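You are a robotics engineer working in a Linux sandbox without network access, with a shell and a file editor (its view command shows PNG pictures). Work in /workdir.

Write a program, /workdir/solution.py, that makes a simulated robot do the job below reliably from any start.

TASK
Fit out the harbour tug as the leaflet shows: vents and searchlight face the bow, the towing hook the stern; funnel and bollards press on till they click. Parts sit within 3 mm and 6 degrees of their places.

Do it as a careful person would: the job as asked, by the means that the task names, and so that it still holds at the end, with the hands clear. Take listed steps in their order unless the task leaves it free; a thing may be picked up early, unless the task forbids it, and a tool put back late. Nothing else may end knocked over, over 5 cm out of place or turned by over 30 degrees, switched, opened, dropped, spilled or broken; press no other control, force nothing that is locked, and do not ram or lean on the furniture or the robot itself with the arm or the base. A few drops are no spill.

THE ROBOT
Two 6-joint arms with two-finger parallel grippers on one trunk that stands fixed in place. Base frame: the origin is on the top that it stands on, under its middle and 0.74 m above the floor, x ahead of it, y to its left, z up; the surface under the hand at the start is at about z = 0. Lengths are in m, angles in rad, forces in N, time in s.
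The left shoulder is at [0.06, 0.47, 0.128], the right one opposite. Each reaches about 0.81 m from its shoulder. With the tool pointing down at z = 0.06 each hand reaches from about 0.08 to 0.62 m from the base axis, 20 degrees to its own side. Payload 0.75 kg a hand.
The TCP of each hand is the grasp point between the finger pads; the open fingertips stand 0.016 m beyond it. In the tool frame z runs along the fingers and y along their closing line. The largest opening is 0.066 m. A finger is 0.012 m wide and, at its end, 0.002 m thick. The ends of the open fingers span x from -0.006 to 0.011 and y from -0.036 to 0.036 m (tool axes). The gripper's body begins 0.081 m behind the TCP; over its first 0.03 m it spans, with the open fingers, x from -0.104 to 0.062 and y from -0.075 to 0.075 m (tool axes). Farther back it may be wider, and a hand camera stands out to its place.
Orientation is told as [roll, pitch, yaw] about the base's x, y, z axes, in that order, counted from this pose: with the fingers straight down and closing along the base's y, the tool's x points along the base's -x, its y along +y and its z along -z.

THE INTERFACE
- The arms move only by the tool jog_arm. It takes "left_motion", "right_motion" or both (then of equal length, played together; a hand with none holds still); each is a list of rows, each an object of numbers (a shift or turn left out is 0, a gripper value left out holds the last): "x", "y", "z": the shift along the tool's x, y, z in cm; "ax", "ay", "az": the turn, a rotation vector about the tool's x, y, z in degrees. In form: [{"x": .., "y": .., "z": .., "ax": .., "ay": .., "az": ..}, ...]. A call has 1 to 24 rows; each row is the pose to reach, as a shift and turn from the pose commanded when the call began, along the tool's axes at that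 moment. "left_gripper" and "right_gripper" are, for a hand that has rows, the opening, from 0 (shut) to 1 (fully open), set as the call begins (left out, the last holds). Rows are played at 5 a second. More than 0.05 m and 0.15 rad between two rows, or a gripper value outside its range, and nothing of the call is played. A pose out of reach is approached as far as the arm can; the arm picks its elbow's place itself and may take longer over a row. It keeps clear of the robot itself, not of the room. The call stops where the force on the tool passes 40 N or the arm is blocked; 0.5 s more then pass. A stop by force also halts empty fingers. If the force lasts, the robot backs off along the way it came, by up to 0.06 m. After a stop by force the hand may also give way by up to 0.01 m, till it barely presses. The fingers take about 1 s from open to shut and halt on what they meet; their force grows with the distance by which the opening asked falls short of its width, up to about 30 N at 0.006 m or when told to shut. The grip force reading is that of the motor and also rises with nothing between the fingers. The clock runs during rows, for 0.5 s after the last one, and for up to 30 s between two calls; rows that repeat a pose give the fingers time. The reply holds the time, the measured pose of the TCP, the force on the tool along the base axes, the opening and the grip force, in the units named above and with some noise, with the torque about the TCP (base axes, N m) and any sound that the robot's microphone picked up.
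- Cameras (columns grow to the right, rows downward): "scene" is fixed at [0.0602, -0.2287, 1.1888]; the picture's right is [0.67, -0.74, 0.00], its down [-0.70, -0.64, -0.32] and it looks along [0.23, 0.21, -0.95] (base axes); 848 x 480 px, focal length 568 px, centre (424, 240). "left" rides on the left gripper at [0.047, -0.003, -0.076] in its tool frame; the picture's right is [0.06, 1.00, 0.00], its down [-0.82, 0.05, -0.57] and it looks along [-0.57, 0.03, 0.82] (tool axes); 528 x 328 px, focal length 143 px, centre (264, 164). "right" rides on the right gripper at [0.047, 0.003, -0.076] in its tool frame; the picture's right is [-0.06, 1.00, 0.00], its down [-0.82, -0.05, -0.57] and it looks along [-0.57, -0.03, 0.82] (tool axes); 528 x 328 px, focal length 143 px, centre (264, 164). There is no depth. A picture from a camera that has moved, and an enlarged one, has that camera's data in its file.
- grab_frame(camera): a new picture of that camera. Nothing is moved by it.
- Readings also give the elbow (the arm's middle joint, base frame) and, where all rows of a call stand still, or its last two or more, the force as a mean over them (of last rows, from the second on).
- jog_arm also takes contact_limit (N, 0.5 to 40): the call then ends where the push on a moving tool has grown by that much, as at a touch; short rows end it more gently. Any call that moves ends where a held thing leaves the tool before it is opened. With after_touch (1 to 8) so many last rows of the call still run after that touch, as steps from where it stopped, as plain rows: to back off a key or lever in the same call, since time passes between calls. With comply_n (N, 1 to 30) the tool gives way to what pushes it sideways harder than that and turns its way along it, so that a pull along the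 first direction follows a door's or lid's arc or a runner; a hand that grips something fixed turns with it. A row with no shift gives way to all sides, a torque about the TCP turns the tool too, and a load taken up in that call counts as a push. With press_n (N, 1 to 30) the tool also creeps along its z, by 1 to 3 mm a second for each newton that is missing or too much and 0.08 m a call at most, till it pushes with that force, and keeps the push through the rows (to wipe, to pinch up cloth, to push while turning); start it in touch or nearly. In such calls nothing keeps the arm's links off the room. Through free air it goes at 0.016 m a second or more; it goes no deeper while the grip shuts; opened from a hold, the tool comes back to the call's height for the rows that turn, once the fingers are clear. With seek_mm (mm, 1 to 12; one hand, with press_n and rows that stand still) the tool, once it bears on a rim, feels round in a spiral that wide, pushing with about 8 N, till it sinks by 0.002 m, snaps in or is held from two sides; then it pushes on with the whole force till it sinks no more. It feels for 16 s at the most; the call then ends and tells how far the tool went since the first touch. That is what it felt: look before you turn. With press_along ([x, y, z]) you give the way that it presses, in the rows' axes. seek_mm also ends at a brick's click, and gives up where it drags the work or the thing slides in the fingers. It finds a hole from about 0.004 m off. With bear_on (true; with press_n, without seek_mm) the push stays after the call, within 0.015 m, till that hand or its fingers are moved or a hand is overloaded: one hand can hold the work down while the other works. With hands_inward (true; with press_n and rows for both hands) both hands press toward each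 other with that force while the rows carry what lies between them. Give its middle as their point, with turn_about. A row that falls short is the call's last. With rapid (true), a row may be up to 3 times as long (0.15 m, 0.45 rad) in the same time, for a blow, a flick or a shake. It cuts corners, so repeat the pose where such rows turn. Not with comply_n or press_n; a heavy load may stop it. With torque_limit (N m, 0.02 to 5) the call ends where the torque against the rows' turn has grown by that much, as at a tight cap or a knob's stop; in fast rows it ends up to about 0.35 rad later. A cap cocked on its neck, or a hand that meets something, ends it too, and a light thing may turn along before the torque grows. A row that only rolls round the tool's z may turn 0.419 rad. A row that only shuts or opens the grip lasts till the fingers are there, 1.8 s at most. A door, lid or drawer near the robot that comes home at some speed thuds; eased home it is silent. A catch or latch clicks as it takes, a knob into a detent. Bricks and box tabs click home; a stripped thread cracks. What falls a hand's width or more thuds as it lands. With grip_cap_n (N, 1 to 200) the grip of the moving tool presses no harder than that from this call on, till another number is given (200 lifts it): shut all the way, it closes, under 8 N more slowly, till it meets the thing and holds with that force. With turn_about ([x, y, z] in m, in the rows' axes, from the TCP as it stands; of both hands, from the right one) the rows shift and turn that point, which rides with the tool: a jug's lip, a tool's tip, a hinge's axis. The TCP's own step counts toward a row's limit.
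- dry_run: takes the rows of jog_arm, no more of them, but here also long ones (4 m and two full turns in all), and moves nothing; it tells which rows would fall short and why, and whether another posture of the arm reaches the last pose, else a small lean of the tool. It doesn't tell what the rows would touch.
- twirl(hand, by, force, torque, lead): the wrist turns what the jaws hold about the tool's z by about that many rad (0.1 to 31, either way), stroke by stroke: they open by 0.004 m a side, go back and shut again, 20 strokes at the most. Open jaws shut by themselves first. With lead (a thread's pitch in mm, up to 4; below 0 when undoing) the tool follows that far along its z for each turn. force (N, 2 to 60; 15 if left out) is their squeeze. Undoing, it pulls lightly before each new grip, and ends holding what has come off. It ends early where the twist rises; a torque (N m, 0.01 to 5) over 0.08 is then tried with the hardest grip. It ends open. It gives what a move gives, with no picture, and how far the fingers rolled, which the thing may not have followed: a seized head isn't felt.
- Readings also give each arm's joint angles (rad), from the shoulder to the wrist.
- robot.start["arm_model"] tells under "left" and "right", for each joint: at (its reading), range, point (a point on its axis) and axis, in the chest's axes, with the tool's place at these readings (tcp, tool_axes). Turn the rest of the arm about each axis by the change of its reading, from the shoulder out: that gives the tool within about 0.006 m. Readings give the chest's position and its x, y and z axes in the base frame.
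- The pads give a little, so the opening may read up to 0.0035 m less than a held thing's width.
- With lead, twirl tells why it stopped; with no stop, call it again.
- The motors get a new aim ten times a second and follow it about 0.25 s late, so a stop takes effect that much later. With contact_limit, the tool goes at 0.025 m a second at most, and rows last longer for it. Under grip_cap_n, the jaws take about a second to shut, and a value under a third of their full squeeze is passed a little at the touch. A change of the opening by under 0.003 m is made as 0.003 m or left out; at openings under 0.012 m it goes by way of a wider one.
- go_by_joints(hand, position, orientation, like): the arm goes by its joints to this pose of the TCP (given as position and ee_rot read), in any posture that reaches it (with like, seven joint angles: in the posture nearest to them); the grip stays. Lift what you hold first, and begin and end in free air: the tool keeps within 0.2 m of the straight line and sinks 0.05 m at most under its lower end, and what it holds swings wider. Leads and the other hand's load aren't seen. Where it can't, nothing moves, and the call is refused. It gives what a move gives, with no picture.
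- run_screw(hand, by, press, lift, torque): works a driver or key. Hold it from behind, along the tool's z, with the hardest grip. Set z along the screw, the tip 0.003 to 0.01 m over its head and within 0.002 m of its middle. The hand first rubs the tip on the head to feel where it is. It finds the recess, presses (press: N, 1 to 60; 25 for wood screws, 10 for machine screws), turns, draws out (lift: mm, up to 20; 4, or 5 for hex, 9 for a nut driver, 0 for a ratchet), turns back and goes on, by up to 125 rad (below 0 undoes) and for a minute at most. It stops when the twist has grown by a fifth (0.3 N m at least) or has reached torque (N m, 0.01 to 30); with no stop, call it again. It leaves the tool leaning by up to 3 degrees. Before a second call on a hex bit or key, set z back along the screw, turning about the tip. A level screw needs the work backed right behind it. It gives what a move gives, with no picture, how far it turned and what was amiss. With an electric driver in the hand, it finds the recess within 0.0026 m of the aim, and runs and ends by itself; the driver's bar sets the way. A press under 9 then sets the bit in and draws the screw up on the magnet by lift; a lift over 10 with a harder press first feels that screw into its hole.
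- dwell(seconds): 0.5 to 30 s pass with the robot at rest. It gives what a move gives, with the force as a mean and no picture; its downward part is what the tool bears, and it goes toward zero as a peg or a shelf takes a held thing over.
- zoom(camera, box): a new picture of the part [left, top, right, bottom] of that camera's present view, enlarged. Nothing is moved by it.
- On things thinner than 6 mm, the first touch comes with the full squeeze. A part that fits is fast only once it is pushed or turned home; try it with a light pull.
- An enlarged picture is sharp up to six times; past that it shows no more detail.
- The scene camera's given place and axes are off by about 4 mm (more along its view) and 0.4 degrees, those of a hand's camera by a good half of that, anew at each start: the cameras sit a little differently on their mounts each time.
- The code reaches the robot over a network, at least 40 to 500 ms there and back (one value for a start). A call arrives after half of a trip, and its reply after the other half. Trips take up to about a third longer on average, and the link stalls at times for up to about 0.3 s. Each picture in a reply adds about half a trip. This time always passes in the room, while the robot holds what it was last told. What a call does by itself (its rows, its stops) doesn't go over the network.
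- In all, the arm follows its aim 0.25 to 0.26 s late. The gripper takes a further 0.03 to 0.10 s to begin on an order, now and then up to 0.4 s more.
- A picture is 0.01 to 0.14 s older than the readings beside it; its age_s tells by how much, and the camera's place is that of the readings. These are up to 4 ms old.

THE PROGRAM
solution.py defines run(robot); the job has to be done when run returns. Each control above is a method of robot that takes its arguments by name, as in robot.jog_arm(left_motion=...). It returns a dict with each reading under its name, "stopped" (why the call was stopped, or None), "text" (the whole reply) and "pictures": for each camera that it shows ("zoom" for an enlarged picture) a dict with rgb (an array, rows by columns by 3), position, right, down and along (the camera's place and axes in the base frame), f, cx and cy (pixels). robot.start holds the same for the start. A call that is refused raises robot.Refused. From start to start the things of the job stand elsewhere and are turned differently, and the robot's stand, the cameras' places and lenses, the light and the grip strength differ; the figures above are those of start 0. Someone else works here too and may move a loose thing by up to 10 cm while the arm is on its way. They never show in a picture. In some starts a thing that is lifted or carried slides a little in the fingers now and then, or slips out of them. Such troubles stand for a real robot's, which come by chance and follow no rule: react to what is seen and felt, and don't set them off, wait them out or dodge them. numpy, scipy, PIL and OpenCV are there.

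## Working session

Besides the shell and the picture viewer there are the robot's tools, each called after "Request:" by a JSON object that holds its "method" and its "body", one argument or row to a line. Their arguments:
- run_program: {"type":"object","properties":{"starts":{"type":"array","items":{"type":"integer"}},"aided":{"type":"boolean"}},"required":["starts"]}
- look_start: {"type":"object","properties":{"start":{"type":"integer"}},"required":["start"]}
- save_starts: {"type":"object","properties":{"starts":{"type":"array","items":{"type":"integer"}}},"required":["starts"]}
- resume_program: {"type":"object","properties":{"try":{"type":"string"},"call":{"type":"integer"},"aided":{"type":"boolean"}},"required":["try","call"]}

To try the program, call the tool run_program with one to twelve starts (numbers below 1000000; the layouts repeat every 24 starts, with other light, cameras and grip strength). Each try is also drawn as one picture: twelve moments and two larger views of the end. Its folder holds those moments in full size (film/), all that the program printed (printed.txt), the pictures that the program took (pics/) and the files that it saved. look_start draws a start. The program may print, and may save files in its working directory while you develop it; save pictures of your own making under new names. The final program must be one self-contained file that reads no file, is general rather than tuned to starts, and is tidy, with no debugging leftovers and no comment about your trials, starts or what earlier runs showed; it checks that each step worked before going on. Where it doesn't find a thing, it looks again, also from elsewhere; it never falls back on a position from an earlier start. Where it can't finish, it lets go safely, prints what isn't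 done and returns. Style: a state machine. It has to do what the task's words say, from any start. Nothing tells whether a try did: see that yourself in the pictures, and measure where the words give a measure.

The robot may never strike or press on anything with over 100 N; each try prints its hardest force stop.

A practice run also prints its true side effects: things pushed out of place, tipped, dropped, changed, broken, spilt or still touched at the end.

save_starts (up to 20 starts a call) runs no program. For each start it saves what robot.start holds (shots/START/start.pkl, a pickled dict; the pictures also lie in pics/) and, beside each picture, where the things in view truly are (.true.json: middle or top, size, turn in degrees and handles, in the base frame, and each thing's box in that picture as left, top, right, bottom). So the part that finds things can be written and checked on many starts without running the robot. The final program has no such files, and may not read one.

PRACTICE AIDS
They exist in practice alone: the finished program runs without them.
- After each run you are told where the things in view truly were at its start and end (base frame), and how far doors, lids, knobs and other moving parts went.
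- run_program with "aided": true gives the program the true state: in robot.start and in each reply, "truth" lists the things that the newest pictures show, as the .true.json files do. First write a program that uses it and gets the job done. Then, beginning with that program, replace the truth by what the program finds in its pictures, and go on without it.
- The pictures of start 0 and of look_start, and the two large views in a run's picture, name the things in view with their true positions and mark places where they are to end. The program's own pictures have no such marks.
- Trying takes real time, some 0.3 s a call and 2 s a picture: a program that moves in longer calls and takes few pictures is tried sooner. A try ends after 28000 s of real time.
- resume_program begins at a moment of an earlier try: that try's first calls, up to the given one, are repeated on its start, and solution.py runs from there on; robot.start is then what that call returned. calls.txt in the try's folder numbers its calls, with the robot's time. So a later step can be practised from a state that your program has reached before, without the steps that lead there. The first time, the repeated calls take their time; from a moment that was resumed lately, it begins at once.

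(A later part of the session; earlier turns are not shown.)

Request:
{"method": "run_program", "body": {
  "starts": [2028,2029,2030,2031,2032,2033,2034,2035,2036,2037,2038,2039]
}}

```text
start 2028: the program ran to its end; ended at 1263 s after 893 calls; force stops 0; side effects: none; picture: runs/037_start2028/film.png
truly, at the start (base frame, m): ballast weight middle [0.15, -0.06, 0.011], turned 86.0 degrees; drive motor middle [0.472, -0.003, 0.014], turned 143.0 degrees; battery pack middle [0.415, -0.286, 0.013], turned 146.0 degrees; radio receiver middle [0.263, -0.214, 0.011], turned 18.0 degrees; engine casing middle [0.356, 0.339, 0.023], turned -25.0 degrees; cowl vent middle [0.185, 0.289, 0.021], turned -29.0 degrees; cowl vent middle [0.224, -0.023, 0.021], turned 135.0 degrees; deckhouse middle [0.509, -0.144, 0.025], turned -26.0 degrees; wheelhouse middle [0.25, -0.297, 0.02], turned 176.0 degrees; wheelhouse roof middle [0.422, -0.423, 0.01], turned 172.0 degrees; tug searchlight middle [0.309, -0.249, 0.013], turned 8.0 degrees; mast middle [0.234, -0.096, 0.065], turned -9.0 degrees; anchor winch middle [0.111, -0.237, 0.015], turned -59.0 degrees; towing post middle [0.193, 0.226, 0.014], turned -131.0 degrees; lifeboat middle [0.291, 0.185, 0.013], turned -28.0 degrees; funnel middle [0.507, 0.178, 0.016], turned -147.0 degrees
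truly, at the end (base frame, m): drive motor middle [0.37, 0.029, 0.078], turned 90.0 degrees; battery pack middle [0.37, -0.071, 0.077], turned -90.0 degrees; engine casing middle [0.369, 0.009, 0.087], turned -90.0 degrees; cowl vent middle [0.387, 0.032, 0.121], turned -90.0 degrees; cowl vent middle [0.352, 0.032, 0.121], turned -90.0 degrees; deckhouse middle [0.37, -0.093, 0.089], turned -90.0 degrees; wheelhouse middle [0.37, -0.11, 0.126], turned -90.0 degrees; wheelhouse roof middle [0.369, -0.11, 0.15], turned 90.0 degrees; tug searchlight middle [0.37, -0.111, 0.164], turned -91.0 degrees; mast middle [0.37, -0.16, 0.143], turned 90.0 degrees; anchor winch middle [0.37, -0.205, 0.093], turned -90.0 degrees; towing post middle [0.37, 0.074, 0.092], turned -90.0 degrees; lifeboat middle [0.37, 0.125, 0.091], turned -90.0 degrees; funnel middle [0.369, -0.011, 0.131], turned -173.0 degrees; deck bollard middle [0.333, 0.115, 0.089], turned 148.0 degrees; deck bollard middle [0.41, -0.172, 0.089], turned -167.0 degrees
The tug is fitted out.

start 2029: the program ran to its end; ended at 1224 s after 1039 calls; force stops 0; side effects: none; picture: runs/037_start2029/film.png
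truly, at the start (base frame, m): ballast weight middle [0.036, -0.264, 0.011], turned 150.0 degrees; drive motor middle [0.228, 0.075, 0.014], turned 138.0 degrees; battery pack middle [0.49, -0.204, 0.013], turned -177.0 degrees; radio receiver middle [0.273, -0.529, 0.011], turned 19.0 degrees; engine casing middle [0.125, 0.115, 0.023], turned 74.0 degrees; cowl vent middle [0.32, 0.263, 0.021], turned -172.0 degrees; cowl vent middle [0.171, -0.15, 0.021], turned 101.0 degrees; deckhouse middle [0.426, -0.503, 0.025], turned 112.0 degrees; wheelhouse middle [0.049, -0.166, 0.02], turned 93.0 degrees; wheelhouse roof middle [0.522, -0.285, 0.01], turned -169.0 degrees; tug searchlight middle [0.191, -0.215, 0.013], turned 15.0 degrees; mast middle [0.534, -0.407, 0.065], turned -162.0 degrees; anchor winch middle [0.178, -0.387, 0.015], turned -17.0 degrees; towing post middle [0.518, 0.095, 0.014], turned -146.0 degrees; lifeboat middle [0.478, 0.041, 0.013], turned -5.0 degrees; funnel middle [0.288, 0.008, 0.016], turned -101.0 degrees
truly, at the end (base frame, m): drive motor middle [0.37, -0.07, 0.078], turned 91.0 degrees; engine casing middle [0.37, -0.091, 0.087], turned -90.0 degrees; cowl vent middle [0.352, -0.068, 0.121], turned -90.0 degrees; cowl vent middle [0.388, -0.068, 0.121], turned -90.0 degrees; deckhouse middle [0.37, -0.193, 0.089], turned -90.0 degrees; wheelhouse middle [0.37, -0.209, 0.126], turned -90.0 degrees; wheelhouse roof middle [0.37, -0.208, 0.15], turned -90.0 degrees; tug searchlight middle [0.371, -0.209, 0.164], turned -90.0 degrees; mast middle [0.37, -0.26, 0.143], turned -90.0 degrees; anchor winch middle [0.37, -0.305, 0.093], turned -90.0 degrees; towing post middle [0.37, -0.026, 0.092], turned -90.0 degrees; lifeboat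 middle [0.37, 0.025, 0.091], turned -90.0 degrees; funnel middle [0.37, -0.111, 0.131], turned -69.0 degrees; deck bollard middle [0.33, -0.272, 0.089], turned -48.0 degrees; deck bollard middle [0.407, 0.015, 0.089], turned -163.0 degrees; deck bollard middle [0.333, 0.015, 0.089], turned -61.0 degrees
The tug is fitted out.

start 2030: the program ran to its end; ended at 1116 s after 871 calls; force stops 0; side effects: none; picture: runs/037_start2030/film.png
truly, at the start (base frame, m): ballast weight middle [0.245, 0.342, 0.011], turned 33.0 degrees; drive motor middle [0.247, 0.157, 0.014], turned 3.0 degrees; battery pack middle [0.295, -0.201, 0.013], turned 86.0 degrees; radio receiver middle [0.15, -0.05, 0.011], turned 81.0 degrees; engine casing middle [0.121, 0.302, 0.023], turned 97.0 degrees; cowl vent middle [0.441, 0.233, 0.021], turned 131.0 degrees; cowl vent middle [0.15, 0.183, 0.021], turned 39.0 degrees; deckhouse middle [0.273, -0.337, 0.025], turned 89.0 degrees; wheelhouse middle [0.26, 0.057, 0.02], turned -132.0 degrees; wheelhouse roof middle [0.64, -0.238, 0.01], turned -129.0 degrees; tug searchlight middle [0.086, -0.081, 0.013], turned -22.0 degrees; mast middle [0.472, -0.3, 0.065], turned -97.0 degrees; anchor winch middle [0.0, -0.207, 0.015], turned -63.0 degrees; towing post middle [0.314, 0.249, 0.014], turned 126.0 degrees; lifeboat middle [0.484, 0.125, 0.013], turned 97.0 degrees; funnel middle [0.476, -0.121, 0.016], turned -165.0 degrees
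truly, at the end (base frame, m): ballast weight middle [0.37, -0.012, 0.075], turned 90.0 degrees; drive motor middle [0.37, 0.03, 0.078], turned 90.0 degrees; engine casing middle [0.37, 0.008, 0.087], turned -90.0 degrees; cowl vent middle [0.352, 0.032, 0.121], turned -91.0 degrees; cowl vent middle [0.387, 0.032, 0.121], turned -90.0 degrees; deckhouse middle [0.37, -0.093, 0.089], turned -90.0 degrees; wheelhouse middle [0.37, -0.108, 0.126], turned -90.0 degrees; wheelhouse roof middle [0.369, -0.108, 0.15], turned -90.0 degrees; tug searchlight middle [0.369, -0.108, 0.164], turned -90.0 degrees; mast middle [0.37, -0.16, 0.143], turned -89.0 degrees; anchor winch middle [0.37, -0.205, 0.093], turned 90.0 degrees; towing post middle [0.37, 0.074, 0.092], turned -90.0 degrees; lifeboat middle [0.37, 0.125, 0.091], turned -90.0 degrees; funnel middle [0.37, -0.012, 0.131], turned -139.0 degrees; deck bollard middle [0.41, -0.172, 0.089], turned -176.0 degrees; deck bollard middle [0.33, -0.172, 0.089], turned -50.0 degrees
The tug is fitted out.

start 2031: the program ran to its end; ended at 1074 s after 849 calls; force stops 0; side effects: none; picture: runs/037_start2031/film.png
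truly, at the start (base frame, m): ballast weight middle [0.247, 0.3, 0.011], turned -18.0 degrees; drive motor middle [0.048, 0.079, 0.014], turned 48.0 degrees; battery pack middle [0.253, 0.201, 0.013], turned 167.0 degrees; radio receiver middle [0.255, -0.31, 0.011], turned 92.0 degrees; engine casing middle [0.451, 0.073, 0.023], turned 102.0 degrees; cowl vent middle [0.433, 0.21, 0.021], turned 167.0 degrees; cowl vent middle [0.18, 0.286, 0.021], turned 90.0 degrees; deckhouse middle [0.325, -0.278, 0.025], turned 82.0 degrees; wheelhouse middle [0.045, -0.247, 0.02], turned 7.0 degrees; wheelhouse roof middle [0.199, -0.214, 0.01], turned -113.0 degrees; tug searchlight middle [0.13, -0.215, 0.013], turned 177.0 degrees; mast middle [0.17, -0.315, 0.065], turned -129.0 degrees; anchor winch middle [0.379, -0.377, 0.015], turned -104.0 degrees; towing post middle [0.167, 0.245, 0.014], turned 111.0 degrees; lifeboat middle [0.443, 0.261, 0.013], turned -177.0 degrees; funnel middle [0.165, 0.045, 0.016], turned 63.0 degrees
truly, at the end (base frame, m): ballast weight middle [0.32, 0.037, 0.075], turned 90.0 degrees; drive motor middle [0.32, 0.079, 0.078], turned 90.0 degrees; battery pack middle [0.32, -0.022, 0.077], turned 90.0 degrees; radio receiver middle [0.32, -0.064, 0.075], turned -90.0 degrees; engine casing middle [0.319, 0.058, 0.087], turned -90.0 degrees; cowl vent middle [0.301, 0.082, 0.121], turned -90.0 degrees; cowl vent middle [0.338, 0.081, 0.121], turned -90.0 degrees; deckhouse middle [0.32, -0.043, 0.089], turned -90.0 degrees; wheelhouse middle [0.32, -0.059, 0.126], turned -90.0 degrees; wheelhouse roof middle [0.321, -0.058, 0.15], turned 90.0 degrees; tug searchlight middle [0.321, -0.059, 0.164], turned -90.0 degrees; mast middle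 [0.32, -0.11, 0.143], turned -90.0 degrees; anchor winch middle [0.32, -0.155, 0.093], turned -90.0 degrees; towing post middle [0.32, 0.124, 0.092], turned -89.0 degrees; lifeboat middle [0.32, 0.175, 0.091], turned -90.0 degrees; funnel middle [0.319, 0.038, 0.131], turned -159.0 degrees
The tug is fitted out.

start 2032: the program ran to its end; ended at 1277 s after 803 calls; force stops 0; side effects: none; picture: runs/037_start2032/film.png
truly, at the start (base frame, m): ballast weight middle [0.213, -0.066, 0.011], turned 11.0 degrees; drive motor middle [0.07, 0.15, 0.014], turned -20.0 degrees; battery pack middle [0.208, -0.202, 0.013], turned -18.0 degrees; radio receiver middle [0.208, 0.003, 0.011], turned 96.0 degrees; engine casing middle [0.335, 0.217, 0.023], turned -76.0 degrees; cowl vent middle [0.139, -0.132, 0.021], turned 123.0 degrees; cowl vent middle [0.459, 0.073, 0.021], turned -116.0 degrees; deckhouse middle [0.064, -0.225, 0.025], turned 154.0 degrees; wheelhouse middle [0.167, -0.287, 0.02], turned 126.0 degrees; wheelhouse roof middle [0.452, -0.144, 0.01], turned 15.0 degrees; tug searchlight middle [0.361, -0.392, 0.013], turned 49.0 degrees; mast middle [0.383, -0.328, 0.065], turned 67.0 degrees; anchor winch middle [0.093, -0.076, 0.015], turned -15.0 degrees; towing post middle [0.082, 0.031, 0.014], turned 9.0 degrees; lifeboat middle [0.204, 0.154, 0.013], turned -170.0 degrees; funnel middle [0.426, -0.054, 0.016], turned 117.0 degrees
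truly, at the end (base frame, m): engine casing middle [0.319, 0.008, 0.087], turned -90.0 degrees; cowl vent middle [0.301, 0.031, 0.121], turned -90.0 degrees; cowl vent middle [0.337, 0.031, 0.121], turned -90.0 degrees; deckhouse middle [0.32, -0.093, 0.089], turned -90.0 degrees; wheelhouse middle [0.32, -0.108, 0.126], turned -90.0 degrees; wheelhouse roof middle [0.32, -0.108, 0.15], turned 90.0 degrees; tug searchlight middle [0.32, -0.108, 0.164], turned -91.0 degrees; mast middle [0.32, -0.16, 0.143], turned -90.0 degrees; anchor winch middle [0.32, -0.205, 0.093], turned -90.0 degrees; towing post middle [0.32, 0.074, 0.092], turned -90.0 degrees; lifeboat middle [0.32, 0.125, 0.091], turned 90.0 degrees; funnel middle [0.319, -0.012, 0.131], turned -156.0 degrees; deck bollard middle [0.357, 0.115, 0.089], turned 172.0 degrees; deck bollard middle [0.283, 0.115, 0.089], turned -34.0 degrees; deck bollard middle [0.36, -0.172, 0.089], turned -156.0 degrees; deck bollard middle [0.28, -0.172, 0.089], turned 13.0 degrees
The tug is fitted out.

start 2033: the program ran to its end; ended at 1344 s after 877 calls; force stops 0; side effects: none; picture: runs/037_start2033/film.png
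truly, at the start (base frame, m): ballast weight middle [0.194, -0.03, 0.011], turned -23.0 degrees; drive motor middle [0.1, 0.251, 0.014], turned -112.0 degrees; battery pack middle [0.451, -0.162, 0.013], turned -31.0 degrees; radio receiver middle [0.472, 0.029, 0.011], turned 78.0 degrees; engine casing middle [0.355, 0.265, 0.023], turned -74.0 degrees; cowl vent middle [0.408, 0.4, 0.021], turned 107.0 degrees; cowl vent middle [0.27, 0.264, 0.021], turned 155.0 degrees; deckhouse middle [0.463, -0.353, 0.025], turned -30.0 degrees; wheelhouse middle [0.158, -0.227, 0.02], turned 121.0 degrees; wheelhouse roof middle [0.141, -0.334, 0.01], turned 29.0 degrees; tug searchlight middle [0.449, -0.113, 0.013], turned 72.0 degrees; mast middle [0.249, -0.225, 0.065], turned 8.0 degrees; anchor winch middle [0.131, -0.132, 0.015], turned 171.0 degrees; towing post middle [0.477, -0.037, 0.014], turned 166.0 degrees; lifeboat middle [0.135, 0.336, 0.013], turned -154.0 degrees; funnel middle [0.438, 0.148, 0.016], turned -103.0 degrees
truly, at the end (base frame, m): ballast weight middle [0.32, 0.038, 0.075], turned 90.0 degrees; drive motor middle [0.32, 0.08, 0.078], turned -90.0 degrees; engine casing middle [0.32, 0.058, 0.087], turned -90.0 degrees; cowl vent middle [0.338, 0.081, 0.121], turned -90.0 degrees; cowl vent middle [0.302, 0.081, 0.121], turned -90.0 degrees; deckhouse middle [0.32, -0.043, 0.089], turned -90.0 degrees; wheelhouse middle [0.32, -0.059, 0.126], turned 90.0 degrees; wheelhouse roof middle [0.32, -0.059, 0.15], turned -90.0 degrees; tug searchlight middle [0.319, -0.059, 0.164], turned -90.0 degrees; mast middle [0.32, -0.11, 0.143], turned -93.0 degrees; anchor winch middle [0.32, -0.155, 0.093], turned -90.0 degrees; towing post middle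 [0.32, 0.124, 0.092], turned -90.0 degrees; lifeboat middle [0.32, 0.175, 0.091], turned -90.0 degrees; funnel middle [0.32, 0.038, 0.131], turned -153.0 degrees; deck bollard middle [0.28, -0.122, 0.089], turned -20.0 degrees; deck bollard middle [0.36, -0.122, 0.089], turned -176.0 degrees
The tug is fitted out.

start 2034: the program ran to its end; ended at 1088 s after 912 calls; force stops 0; side effects: none; picture: runs/037_start2034/film.png
truly, at the start (base frame, m): ballast weight middle [0.14, 0.196, 0.011], turned -38.0 degrees; drive motor middle [0.256, 0.298, 0.014], turned -126.0 degrees; battery pack middle [0.51, 0.081, 0.013], turned -62.0 degrees; radio receiver middle [0.258, -0.041, 0.011], turned 31.0 degrees; engine casing middle [0.355, 0.314, 0.023], turned -21.0 degrees; cowl vent middle [0.258, 0.021, 0.021], turned 70.0 degrees; cowl vent middle [0.241, 0.438, 0.021], turned 165.0 degrees; deckhouse middle [0.16, -0.121, 0.025], turned -15.0 degrees; wheelhouse middle [0.261, 0.146, 0.02], turned -179.0 degrees; wheelhouse roof middle [0.252, -0.268, 0.01], turned 75.0 degrees; tug searchlight middle [0.221, 0.012, 0.013], turned -75.0 degrees; mast middle [0.113, -0.202, 0.065], turned 23.0 degrees; anchor winch middle [0.28, -0.137, 0.015], turned 121.0 degrees; towing post middle [0.198, 0.35, 0.014], turned -72.0 degrees; lifeboat middle [0.057, 0.333, 0.013], turned 156.0 degrees; funnel middle [0.5, 0.31, 0.016], turned 128.0 degrees
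truly, at the end (base frame, m): drive motor middle [0.37, 0.13, 0.078], turned 90.0 degrees; battery pack middle [0.37, 0.029, 0.077], turned -89.0 degrees; engine casing middle [0.37, 0.108, 0.087], turned -90.0 degrees; cowl vent middle [0.352, 0.132, 0.121], turned -90.0 degrees; cowl vent middle [0.388, 0.132, 0.121], turned -90.0 degrees; deckhouse middle [0.369, 0.007, 0.089], turned -90.0 degrees; wheelhouse middle [0.369, -0.009, 0.126], turned 90.0 degrees; wheelhouse roof middle [0.37, -0.009, 0.15], turned 90.0 degrees; tug searchlight middle [0.37, -0.009, 0.164], turned -90.0 degrees; mast middle [0.37, -0.06, 0.143], turned 90.0 degrees; anchor winch middle [0.37, -0.105, 0.093], turned -90.0 degrees; towing post middle [0.37, 0.174, 0.092], turned -90.0 degrees; lifeboat middle [0.37, 0.225, 0.091], turned 90.0 degrees; funnel middle [0.37, 0.088, 0.131], turned 114.0 degrees; deck bollard middle [0.41, -0.072, 0.089], turned -154.0 degrees; deck bollard middle [0.333, 0.215, 0.089], turned 40.0 degrees
The tug is fitted out.

start 2035: the program ran to its end; ended at 1321 s after 975 calls; force stops 0; side effects: none; picture: runs/037_start2035/film.png
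truly, at the start (base frame, m): ballast weight middle [0.391, 0.193, 0.011], turned 6.0 degrees; drive motor middle [0.158, -0.062, 0.014], turned 167.0 degrees; battery pack middle [0.196, -0.192, 0.013], turned 5.0 degrees; radio receiver middle [0.118, -0.139, 0.011], turned 135.0 degrees; engine casing middle [0.23, 0.36, 0.023], turned -165.0 degrees; cowl vent middle [0.225, 0.229, 0.021], turned -43.0 degrees; cowl vent middle [0.442, 0.264, 0.021], turned 156.0 degrees; deckhouse middle [0.36, -0.476, 0.025], turned 96.0 degrees; wheelhouse middle [0.276, -0.473, 0.02], turned 18.0 degrees; wheelhouse roof middle [0.256, -0.066, 0.01], turned 132.0 degrees; tug searchlight middle [0.209, 0.026, 0.013], turned -115.0 degrees; mast middle [0.255, -0.359, 0.065], turned -122.0 degrees; anchor winch middle [0.201, -0.287, 0.015], turned -88.0 degrees; towing post middle [0.186, 0.122, 0.014], turned -62.0 degrees; lifeboat middle [0.492, -0.009, 0.013], turned 20.0 degrees; funnel middle [0.372, 0.306, 0.016], turned 57.0 degrees
truly, at the end (base frame, m): ballast weight middle [0.37, -0.013, 0.075], turned 90.0 degrees; drive motor middle [0.37, 0.029, 0.078], turned 90.0 degrees; engine casing middle [0.37, 0.009, 0.087], turned -90.0 degrees; cowl vent middle [0.352, 0.032, 0.121], turned -90.0 degrees; cowl vent middle [0.388, 0.032, 0.121], turned -90.0 degrees; deckhouse middle [0.37, -0.093, 0.089], turned -90.0 degrees; wheelhouse middle [0.369, -0.109, 0.126], turned -90.0 degrees; wheelhouse roof middle [0.37, -0.109, 0.15], turned 90.0 degrees; tug searchlight middle [0.37, -0.109, 0.164], turned -91.0 degrees; mast middle [0.37, -0.16, 0.143], turned -90.0 degrees; anchor winch middle [0.37, -0.205, 0.093], turned -90.0 degrees; towing post middle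 [0.37, 0.074, 0.092], turned -90.0 degrees; lifeboat middle [0.37, 0.125, 0.091], turned -90.0 degrees; funnel middle [0.369, -0.011, 0.131], turned 152.0 degrees; deck bollard middle [0.33, -0.172, 0.089], turned -27.0 degrees; deck bollard middle [0.407, 0.115, 0.089], turned -122.0 degrees
Not fitted: bollard (no click was heard)

start 2036: the program ran to its end; ended at 966 s after 793 calls; force stops 0; side effects: none; picture: runs/037_start2036/film.png
truly, at the start (base frame, m): ballast weight middle [0.216, -0.062, 0.011], turned -172.0 degrees; drive motor middle [0.512, 0.156, 0.014], turned 160.0 degrees; battery pack middle [0.301, -0.152, 0.013], turned -3.0 degrees; radio receiver middle [0.256, 0.123, 0.011], turned 127.0 degrees; engine casing middle [0.388, 0.439, 0.023], turned 82.0 degrees; cowl vent middle [0.332, 0.264, 0.021], turned -149.0 degrees; cowl vent middle [0.085, 0.008, 0.021], turned -108.0 degrees; deckhouse middle [0.542, -0.308, 0.025], turned -46.0 degrees; wheelhouse middle [0.197, -0.334, 0.02], turned -142.0 degrees; wheelhouse roof middle [0.26, 0.029, 0.01], turned 105.0 degrees; tug searchlight middle [0.518, -0.197, 0.013], turned 23.0 degrees; mast middle [0.413, -0.33, 0.065], turned -73.0 degrees; anchor winch middle [0.03, -0.125, 0.015], turned -81.0 degrees; towing post middle [0.235, 0.441, 0.014], turned 10.0 degrees; lifeboat middle [0.557, 0.279, 0.013], turned -133.0 degrees; funnel middle [0.267, 0.225, 0.016], turned 8.0 degrees
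truly, at the end (base frame, m): ballast weight middle [0.37, 0.088, 0.075], turned 90.0 degrees; radio receiver middle [0.37, -0.013, 0.075], turned 90.0 degrees; engine casing middle [0.37, 0.108, 0.087], turned -90.0 degrees; cowl vent middle [0.352, 0.131, 0.121], turned -90.0 degrees; cowl vent middle [0.388, 0.131, 0.121], turned -89.0 degrees; deckhouse middle [0.37, 0.008, 0.089], turned -90.0 degrees; wheelhouse middle [0.37, -0.008, 0.126], turned 90.0 degrees; wheelhouse roof middle [0.37, -0.009, 0.15], turned 89.0 degrees; tug searchlight middle [0.37, -0.009, 0.164], turned -91.0 degrees; mast middle [0.37, -0.06, 0.143], turned -90.0 degrees; anchor winch middle [0.37, -0.105, 0.093], turned -90.0 degrees; towing post middle [0.37, 0.174, 0.092], turned -90.0 degrees; lifeboat middle [0.37, 0.225, 0.091], turned 90.0 degrees; funnel middle [0.37, 0.088, 0.131], turned 155.0 degrees; deck bollard middle [0.407, 0.215, 0.089], turned -174.0 degrees; deck bollard middle [0.41, -0.072, 0.089], turned -157.0 degrees
The tug is fitted out.

start 2037: the program ran to its end; ended at 1210 s after 773 calls; force stops 0; side effects: none; picture: runs/037_start2037/film.png
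truly, at the start (base frame, m): ballast weight middle [0.181, 0.107, 0.011], turned 39.0 degrees; drive motor middle [0.466, 0.267, 0.014], turned 175.0 degrees; battery pack middle [0.506, -0.098, 0.013], turned -120.0 degrees; radio receiver middle [0.227, -0.015, 0.011], turned 16.0 degrees; engine casing middle [0.332, 0.342, 0.023], turned -40.0 degrees; cowl vent middle [0.054, 0.23, 0.021], turned -136.0 degrees; cowl vent middle [0.223, 0.354, 0.021], turned -167.0 degrees; deckhouse middle [0.058, -0.254, 0.025], turned -179.0 degrees; wheelhouse middle [0.271, -0.125, 0.02], turned -80.0 degrees; wheelhouse roof middle [0.538, -0.252, 0.01], turned -162.0 degrees; tug searchlight middle [0.269, -0.26, 0.013], turned -74.0 degrees; mast middle [0.527, 0.078, 0.065], turned -34.0 degrees; anchor winch middle [0.36, -0.29, 0.015], turned 27.0 degrees; towing post middle [0.131, 0.191, 0.014], turned -139.0 degrees; lifeboat middle [0.558, 0.382, 0.013], turned 33.0 degrees; funnel middle [0.275, 0.1, 0.016], turned -94.0 degrees
truly, at the end (base frame, m): ballast weight middle [0.37, 0.088, 0.075], turned -90.0 degrees; radio receiver middle [0.37, -0.013, 0.075], turned -90.0 degrees; engine casing middle [0.369, 0.109, 0.087], turned -90.0 degrees; cowl vent middle [0.387, 0.133, 0.121], turned -90.0 degrees; cowl vent middle [0.352, 0.132, 0.121], turned -90.0 degrees; deckhouse middle [0.369, 0.007, 0.089], turned -90.0 degrees; wheelhouse middle [0.369, -0.009, 0.126], turned -90.0 degrees; wheelhouse roof middle [0.37, -0.009, 0.15], turned -90.0 degrees; tug searchlight middle [0.37, -0.01, 0.164], turned -90.0 degrees; mast middle [0.37, -0.06, 0.143], turned -90.0 degrees; anchor winch middle [0.37, -0.105, 0.093], turned 90.0 degrees; towing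 post middle [0.37, 0.174, 0.092], turned -90.0 degrees; lifeboat middle [0.37, 0.225, 0.091], turned -90.0 degrees; funnel middle [0.369, 0.089, 0.131], turned 131.0 degrees; deck bollard middle [0.333, 0.215, 0.089], turned -168.0 degrees; deck bollard middle [0.41, -0.072, 0.089], turned -156.0 degrees
The tug is fitted out.

start 2038: the program ran to its end; ended at 1164 s after 833 calls; force stops 0; side effects: none; picture: runs/037_start2038/film.png
truly, at the start (base frame, m): ballast weight middle [0.342, 0.27, 0.011], turned 122.0 degrees; drive motor middle [0.273, -0.01, 0.014], turned 177.0 degrees; battery pack middle [0.091, -0.245, 0.013], turned 52.0 degrees; radio receiver middle [0.205, -0.154, 0.011], turned 60.0 degrees; engine casing middle [0.349, 0.41, 0.023], turned 98.0 degrees; cowl vent middle [0.282, 0.287, 0.021], turned 173.0 degrees; cowl vent middle [0.293, 0.107, 0.021], turned -68.0 degrees; deckhouse middle [0.594, -0.337, 0.025], turned 15.0 degrees; wheelhouse middle [0.189, -0.094, 0.02], turned 83.0 degrees; wheelhouse roof middle [0.353, -0.314, 0.01], turned 84.0 degrees; tug searchlight middle [0.05, -0.303, 0.013], turned -167.0 degrees; mast middle [0.467, -0.171, 0.065], turned -13.0 degrees; anchor winch middle [0.332, -0.245, 0.015], turned -122.0 degrees; towing post middle [0.204, 0.154, 0.014], turned -82.0 degrees; lifeboat middle [0.472, 0.3, 0.013], turned 79.0 degrees; funnel middle [0.475, 0.155, 0.016], turned 67.0 degrees
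truly, at the end (base frame, m): ballast weight middle [0.37, 0.037, 0.075], turned 90.0 degrees; drive motor middle [0.37, 0.08, 0.078], turned 90.0 degrees; battery pack middle [0.37, -0.021, 0.077], turned -90.0 degrees; radio receiver middle [0.37, -0.064, 0.075], turned 90.0 degrees; engine casing middle [0.37, 0.058, 0.087], turned -90.0 degrees; cowl vent middle [0.387, 0.081, 0.121], turned -90.0 degrees; cowl vent middle [0.351, 0.081, 0.121], turned -90.0 degrees; deckhouse middle [0.37, -0.043, 0.089], turned -90.0 degrees; wheelhouse middle [0.37, -0.059, 0.126], turned -90.0 degrees; wheelhouse roof middle [0.369, -0.059, 0.15], turned 90.0 degrees; tug searchlight middle [0.37, -0.059, 0.164], turned -90.0 degrees; mast middle [0.37, -0.11, 0.143], turned -90.0 degrees; anchor winch middle [0.37, -0.155, 0.093], turned -90.0 degrees; towing post middle [0.37, 0.124, 0.092], turned -90.0 degrees; lifeboat middle [0.37, 0.175, 0.091], turned -90.0 degrees; funnel middle [0.37, 0.038, 0.131], turned -123.0 degrees
The tug is fitted out.

start 2039: the program ran to its end; ended at 1331 s after 1068 calls; force stops 0; side effects: none; picture: runs/037_start2039/film.png
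truly, at the start (base frame, m): ballast weight middle [0.396, 0.364, 0.011], turned 72.0 degrees; drive motor middle [0.203, 0.385, 0.014], turned 116.0 degrees; battery pack middle [0.368, -0.314, 0.013], turned 116.0 degrees; radio receiver middle [0.236, 0.139, 0.011], turned 42.0 degrees; engine casing middle [0.308, 0.493, 0.023], turned -174.0 degrees; cowl vent middle [0.147, 0.195, 0.021], turned 139.0 degrees; cowl vent middle [0.279, 0.095, 0.021], turned -63.0 degrees; deckhouse middle [0.563, -0.254, 0.025], turned -176.0 degrees; wheelhouse middle [0.169, -0.131, 0.02], turned -32.0 degrees; wheelhouse roof middle [0.491, -0.01, 0.01], turned 97.0 degrees; tug searchlight middle [0.229, -0.14, 0.013], turned 63.0 degrees; mast middle [0.472, -0.157, 0.065], turned -146.0 degrees; anchor winch middle [0.334, -0.261, 0.015], turned -121.0 degrees; funnel middle [0.164, 0.104, 0.016], turned 1.0 degrees; deck bollard middle [0.263, 0.224, 0.008], turned -117.0 degrees; deck bollard middle [0.247, -0.069, 0.008], turned 151.0 degrees
truly, at the end (base frame, m): engine casing middle [0.37, 0.159, 0.087], turned -90.0 degrees; cowl vent middle [0.388, 0.182, 0.121], turned -90.0 degrees; cowl vent middle [0.352, 0.182, 0.121], turned -90.0 degrees; deckhouse middle [0.369, 0.058, 0.089], turned -90.0 degrees; wheelhouse middle [0.37, 0.042, 0.126], turned 90.0 degrees; wheelhouse roof middle [0.37, 0.042, 0.15], turned 90.0 degrees; tug searchlight middle [0.37, 0.041, 0.164], turned -91.0 degrees; mast middle [0.37, -0.01, 0.143], turned 90.0 degrees; anchor winch middle [0.37, -0.055, 0.093], turned -90.0 degrees; towing post middle [0.37, 0.224, 0.092], turned -90.0 degrees; lifeboat middle [0.37, 0.275, 0.091], turned -90.0 degrees; funnel middle [0.37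, 0.139, 0.131], turned -166.0 degrees; deck bollard middle [0.41, -0.022, 0.089], turned -177.0 degrees; deck bollard middle [0.407, 0.265, 0.089], turned -161.0 degrees; deck bollard middle [0.333, 0.265, 0.089], turned 153.0 degrees; deck bollard middle [0.33, -0.022, 0.089], turned 166.0 degrees
The tug is fitted out.
```

```bash
cd /workdir && ls runs/037_start2035 && cat runs/037_start2035/printed.txt && head -5 runs/037_start2035/calls.txt && grep -c . runs/037_start2035/calls.txt; for d in runs/037_*; do echo $d $(grep -c dwell $d/calls.txt); done; grep -n "click" src/*.py
```

```text
calls.txt
film
film.png
pics
printed.txt
solution.py
Not fitted: bollard (no click was heard)
1 1.0 s go_by_joints
2 1.9 s go_by_joints
3 3.6 s jog_arm
4 5.8 s jog_arm
5 6.0 s grab_frame
975
runs/037_start2028 0
runs/037_start2029 0
runs/037_start2030 0
runs/037_start2031 0
runs/037_start2032 0
runs/037_start2033 1
runs/037_start2034 0
runs/037_start2035 0
runs/037_start2036 0
runs/037_start2037 0
runs/037_start2038 1
runs/037_start2039 1
src/a_geom.py:5:the fingers, lowered on to its seat, checked in a new picture and, where it is to click, pressed till that is heard.
src/d_with_kit.py:46:    def __init__(self, name, model, turns, pinches, entry=8.0, clicks=False, end_on=14):
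src/d_with_kit.py:47:        self.name, self.model, self.turns, self.entry, self.clicks = name, model, turns, entry * MM, clicks
src/d_with_kit.py:64:        self.usual = [rest for rest in self.rests if abs(rest[2, 2] - (not clicks)) < 0.1][:1]
src/d_with_kit.py:103:        self.thing, self.clicked, self.reviewed, self.presses = None, False, False, 0
src/d_with_kit.py:105:    def wants_click(self):
src/d_with_kit.py:106:        return self.kind.clicks and not self.clicked
src/d_with_kit.py:121:                clicks=True, end_on=0)
src/d_with_kit.py:128:    stack = Kind("funnel", funnel(), ROUND, shaft(32, [34, 46], depth=6.0), entry=10, clicks=True)
src/f_rig.py:101:        for sound in re.findall("snap|click|pop", " ".join(re.findall("^heard.*", reply["text"], re.MULTILINE))):
src/j_plan.py:278:    rests = [rest for rest in kind.rests if rest[2, 2] > (-0.2 if thing.fallen() or kind.clicks else 0.9)]
src/j_plan.py:316:        if best[1] < staging + 4 * kind.clicks or best[0] and not best[0].target.seated:
src/k_hand.py:133:        if slot.clicked or np.linalg.norm((arm.pose() - tool)[:2, 3]) < 1.5 * MM:
src/k_hand.py:138:    """Pushes straight down, harder each time, till a click is heard or the force reads as high as it may."""
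src/k_hand.py:140:    while force < (34 if slot.kind.clicks else 14) and not slot.clicked and arm.pushes_down() < most:
src/k_hand.py:176:        bear_down(arm, frame([*here[:2, 3], tool[2, 3]], here[:3, :3]), force, rest=2 * thing.kind.clicks)
src/k_hand.py:178:        if slot.clicked or rise_over(seat, arm.pose() @ thing.grip, thing.model) < min(0.45 * entry, 3.5 * MM):
src/l_job.py:21:        """Notes that the clicking part nearest to a hand has snapped home, or has popped off again."""
src/l_job.py:25:            slot = min((slot for slot in self.site.slots if slot.kind.clicks), key=distance)
src/l_job.py:26:            slot.clicked, slot.reviewed = snapped, False
src/l_job.py:121:               and (not slot or done.step < slot.step and (done.step in self.BUILT_OVER or done.wants_click()))]
src/l_job.py:264:        if try_seat(site, arm, slot, self.seat, self.hunch, 5.0 if thing.kind.clicks else 5.0 + min(2 * self.tries, 8)):
src/l_job.py:265:            if slot.bearer and not thing.kind.clicks:
src/l_job.py:318:        return self.press if slot.wants_click() and slot.presses < self.MOST_PRESSES else self.choose
src/l_job.py:357:            press_home(arm, slot, min(28 + slot.presses, 30) if thing.kind.clicks else 20)
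src/l_job.py:361:            if slot.wants_click():
src/l_job.py:418:        undone = [slot.kind.name + (" (no click was heard)" if slot.thing else "")
src/l_job.py:419:                  for slot in self.site.slots if not slot.thing or slot.wants_click()]
```

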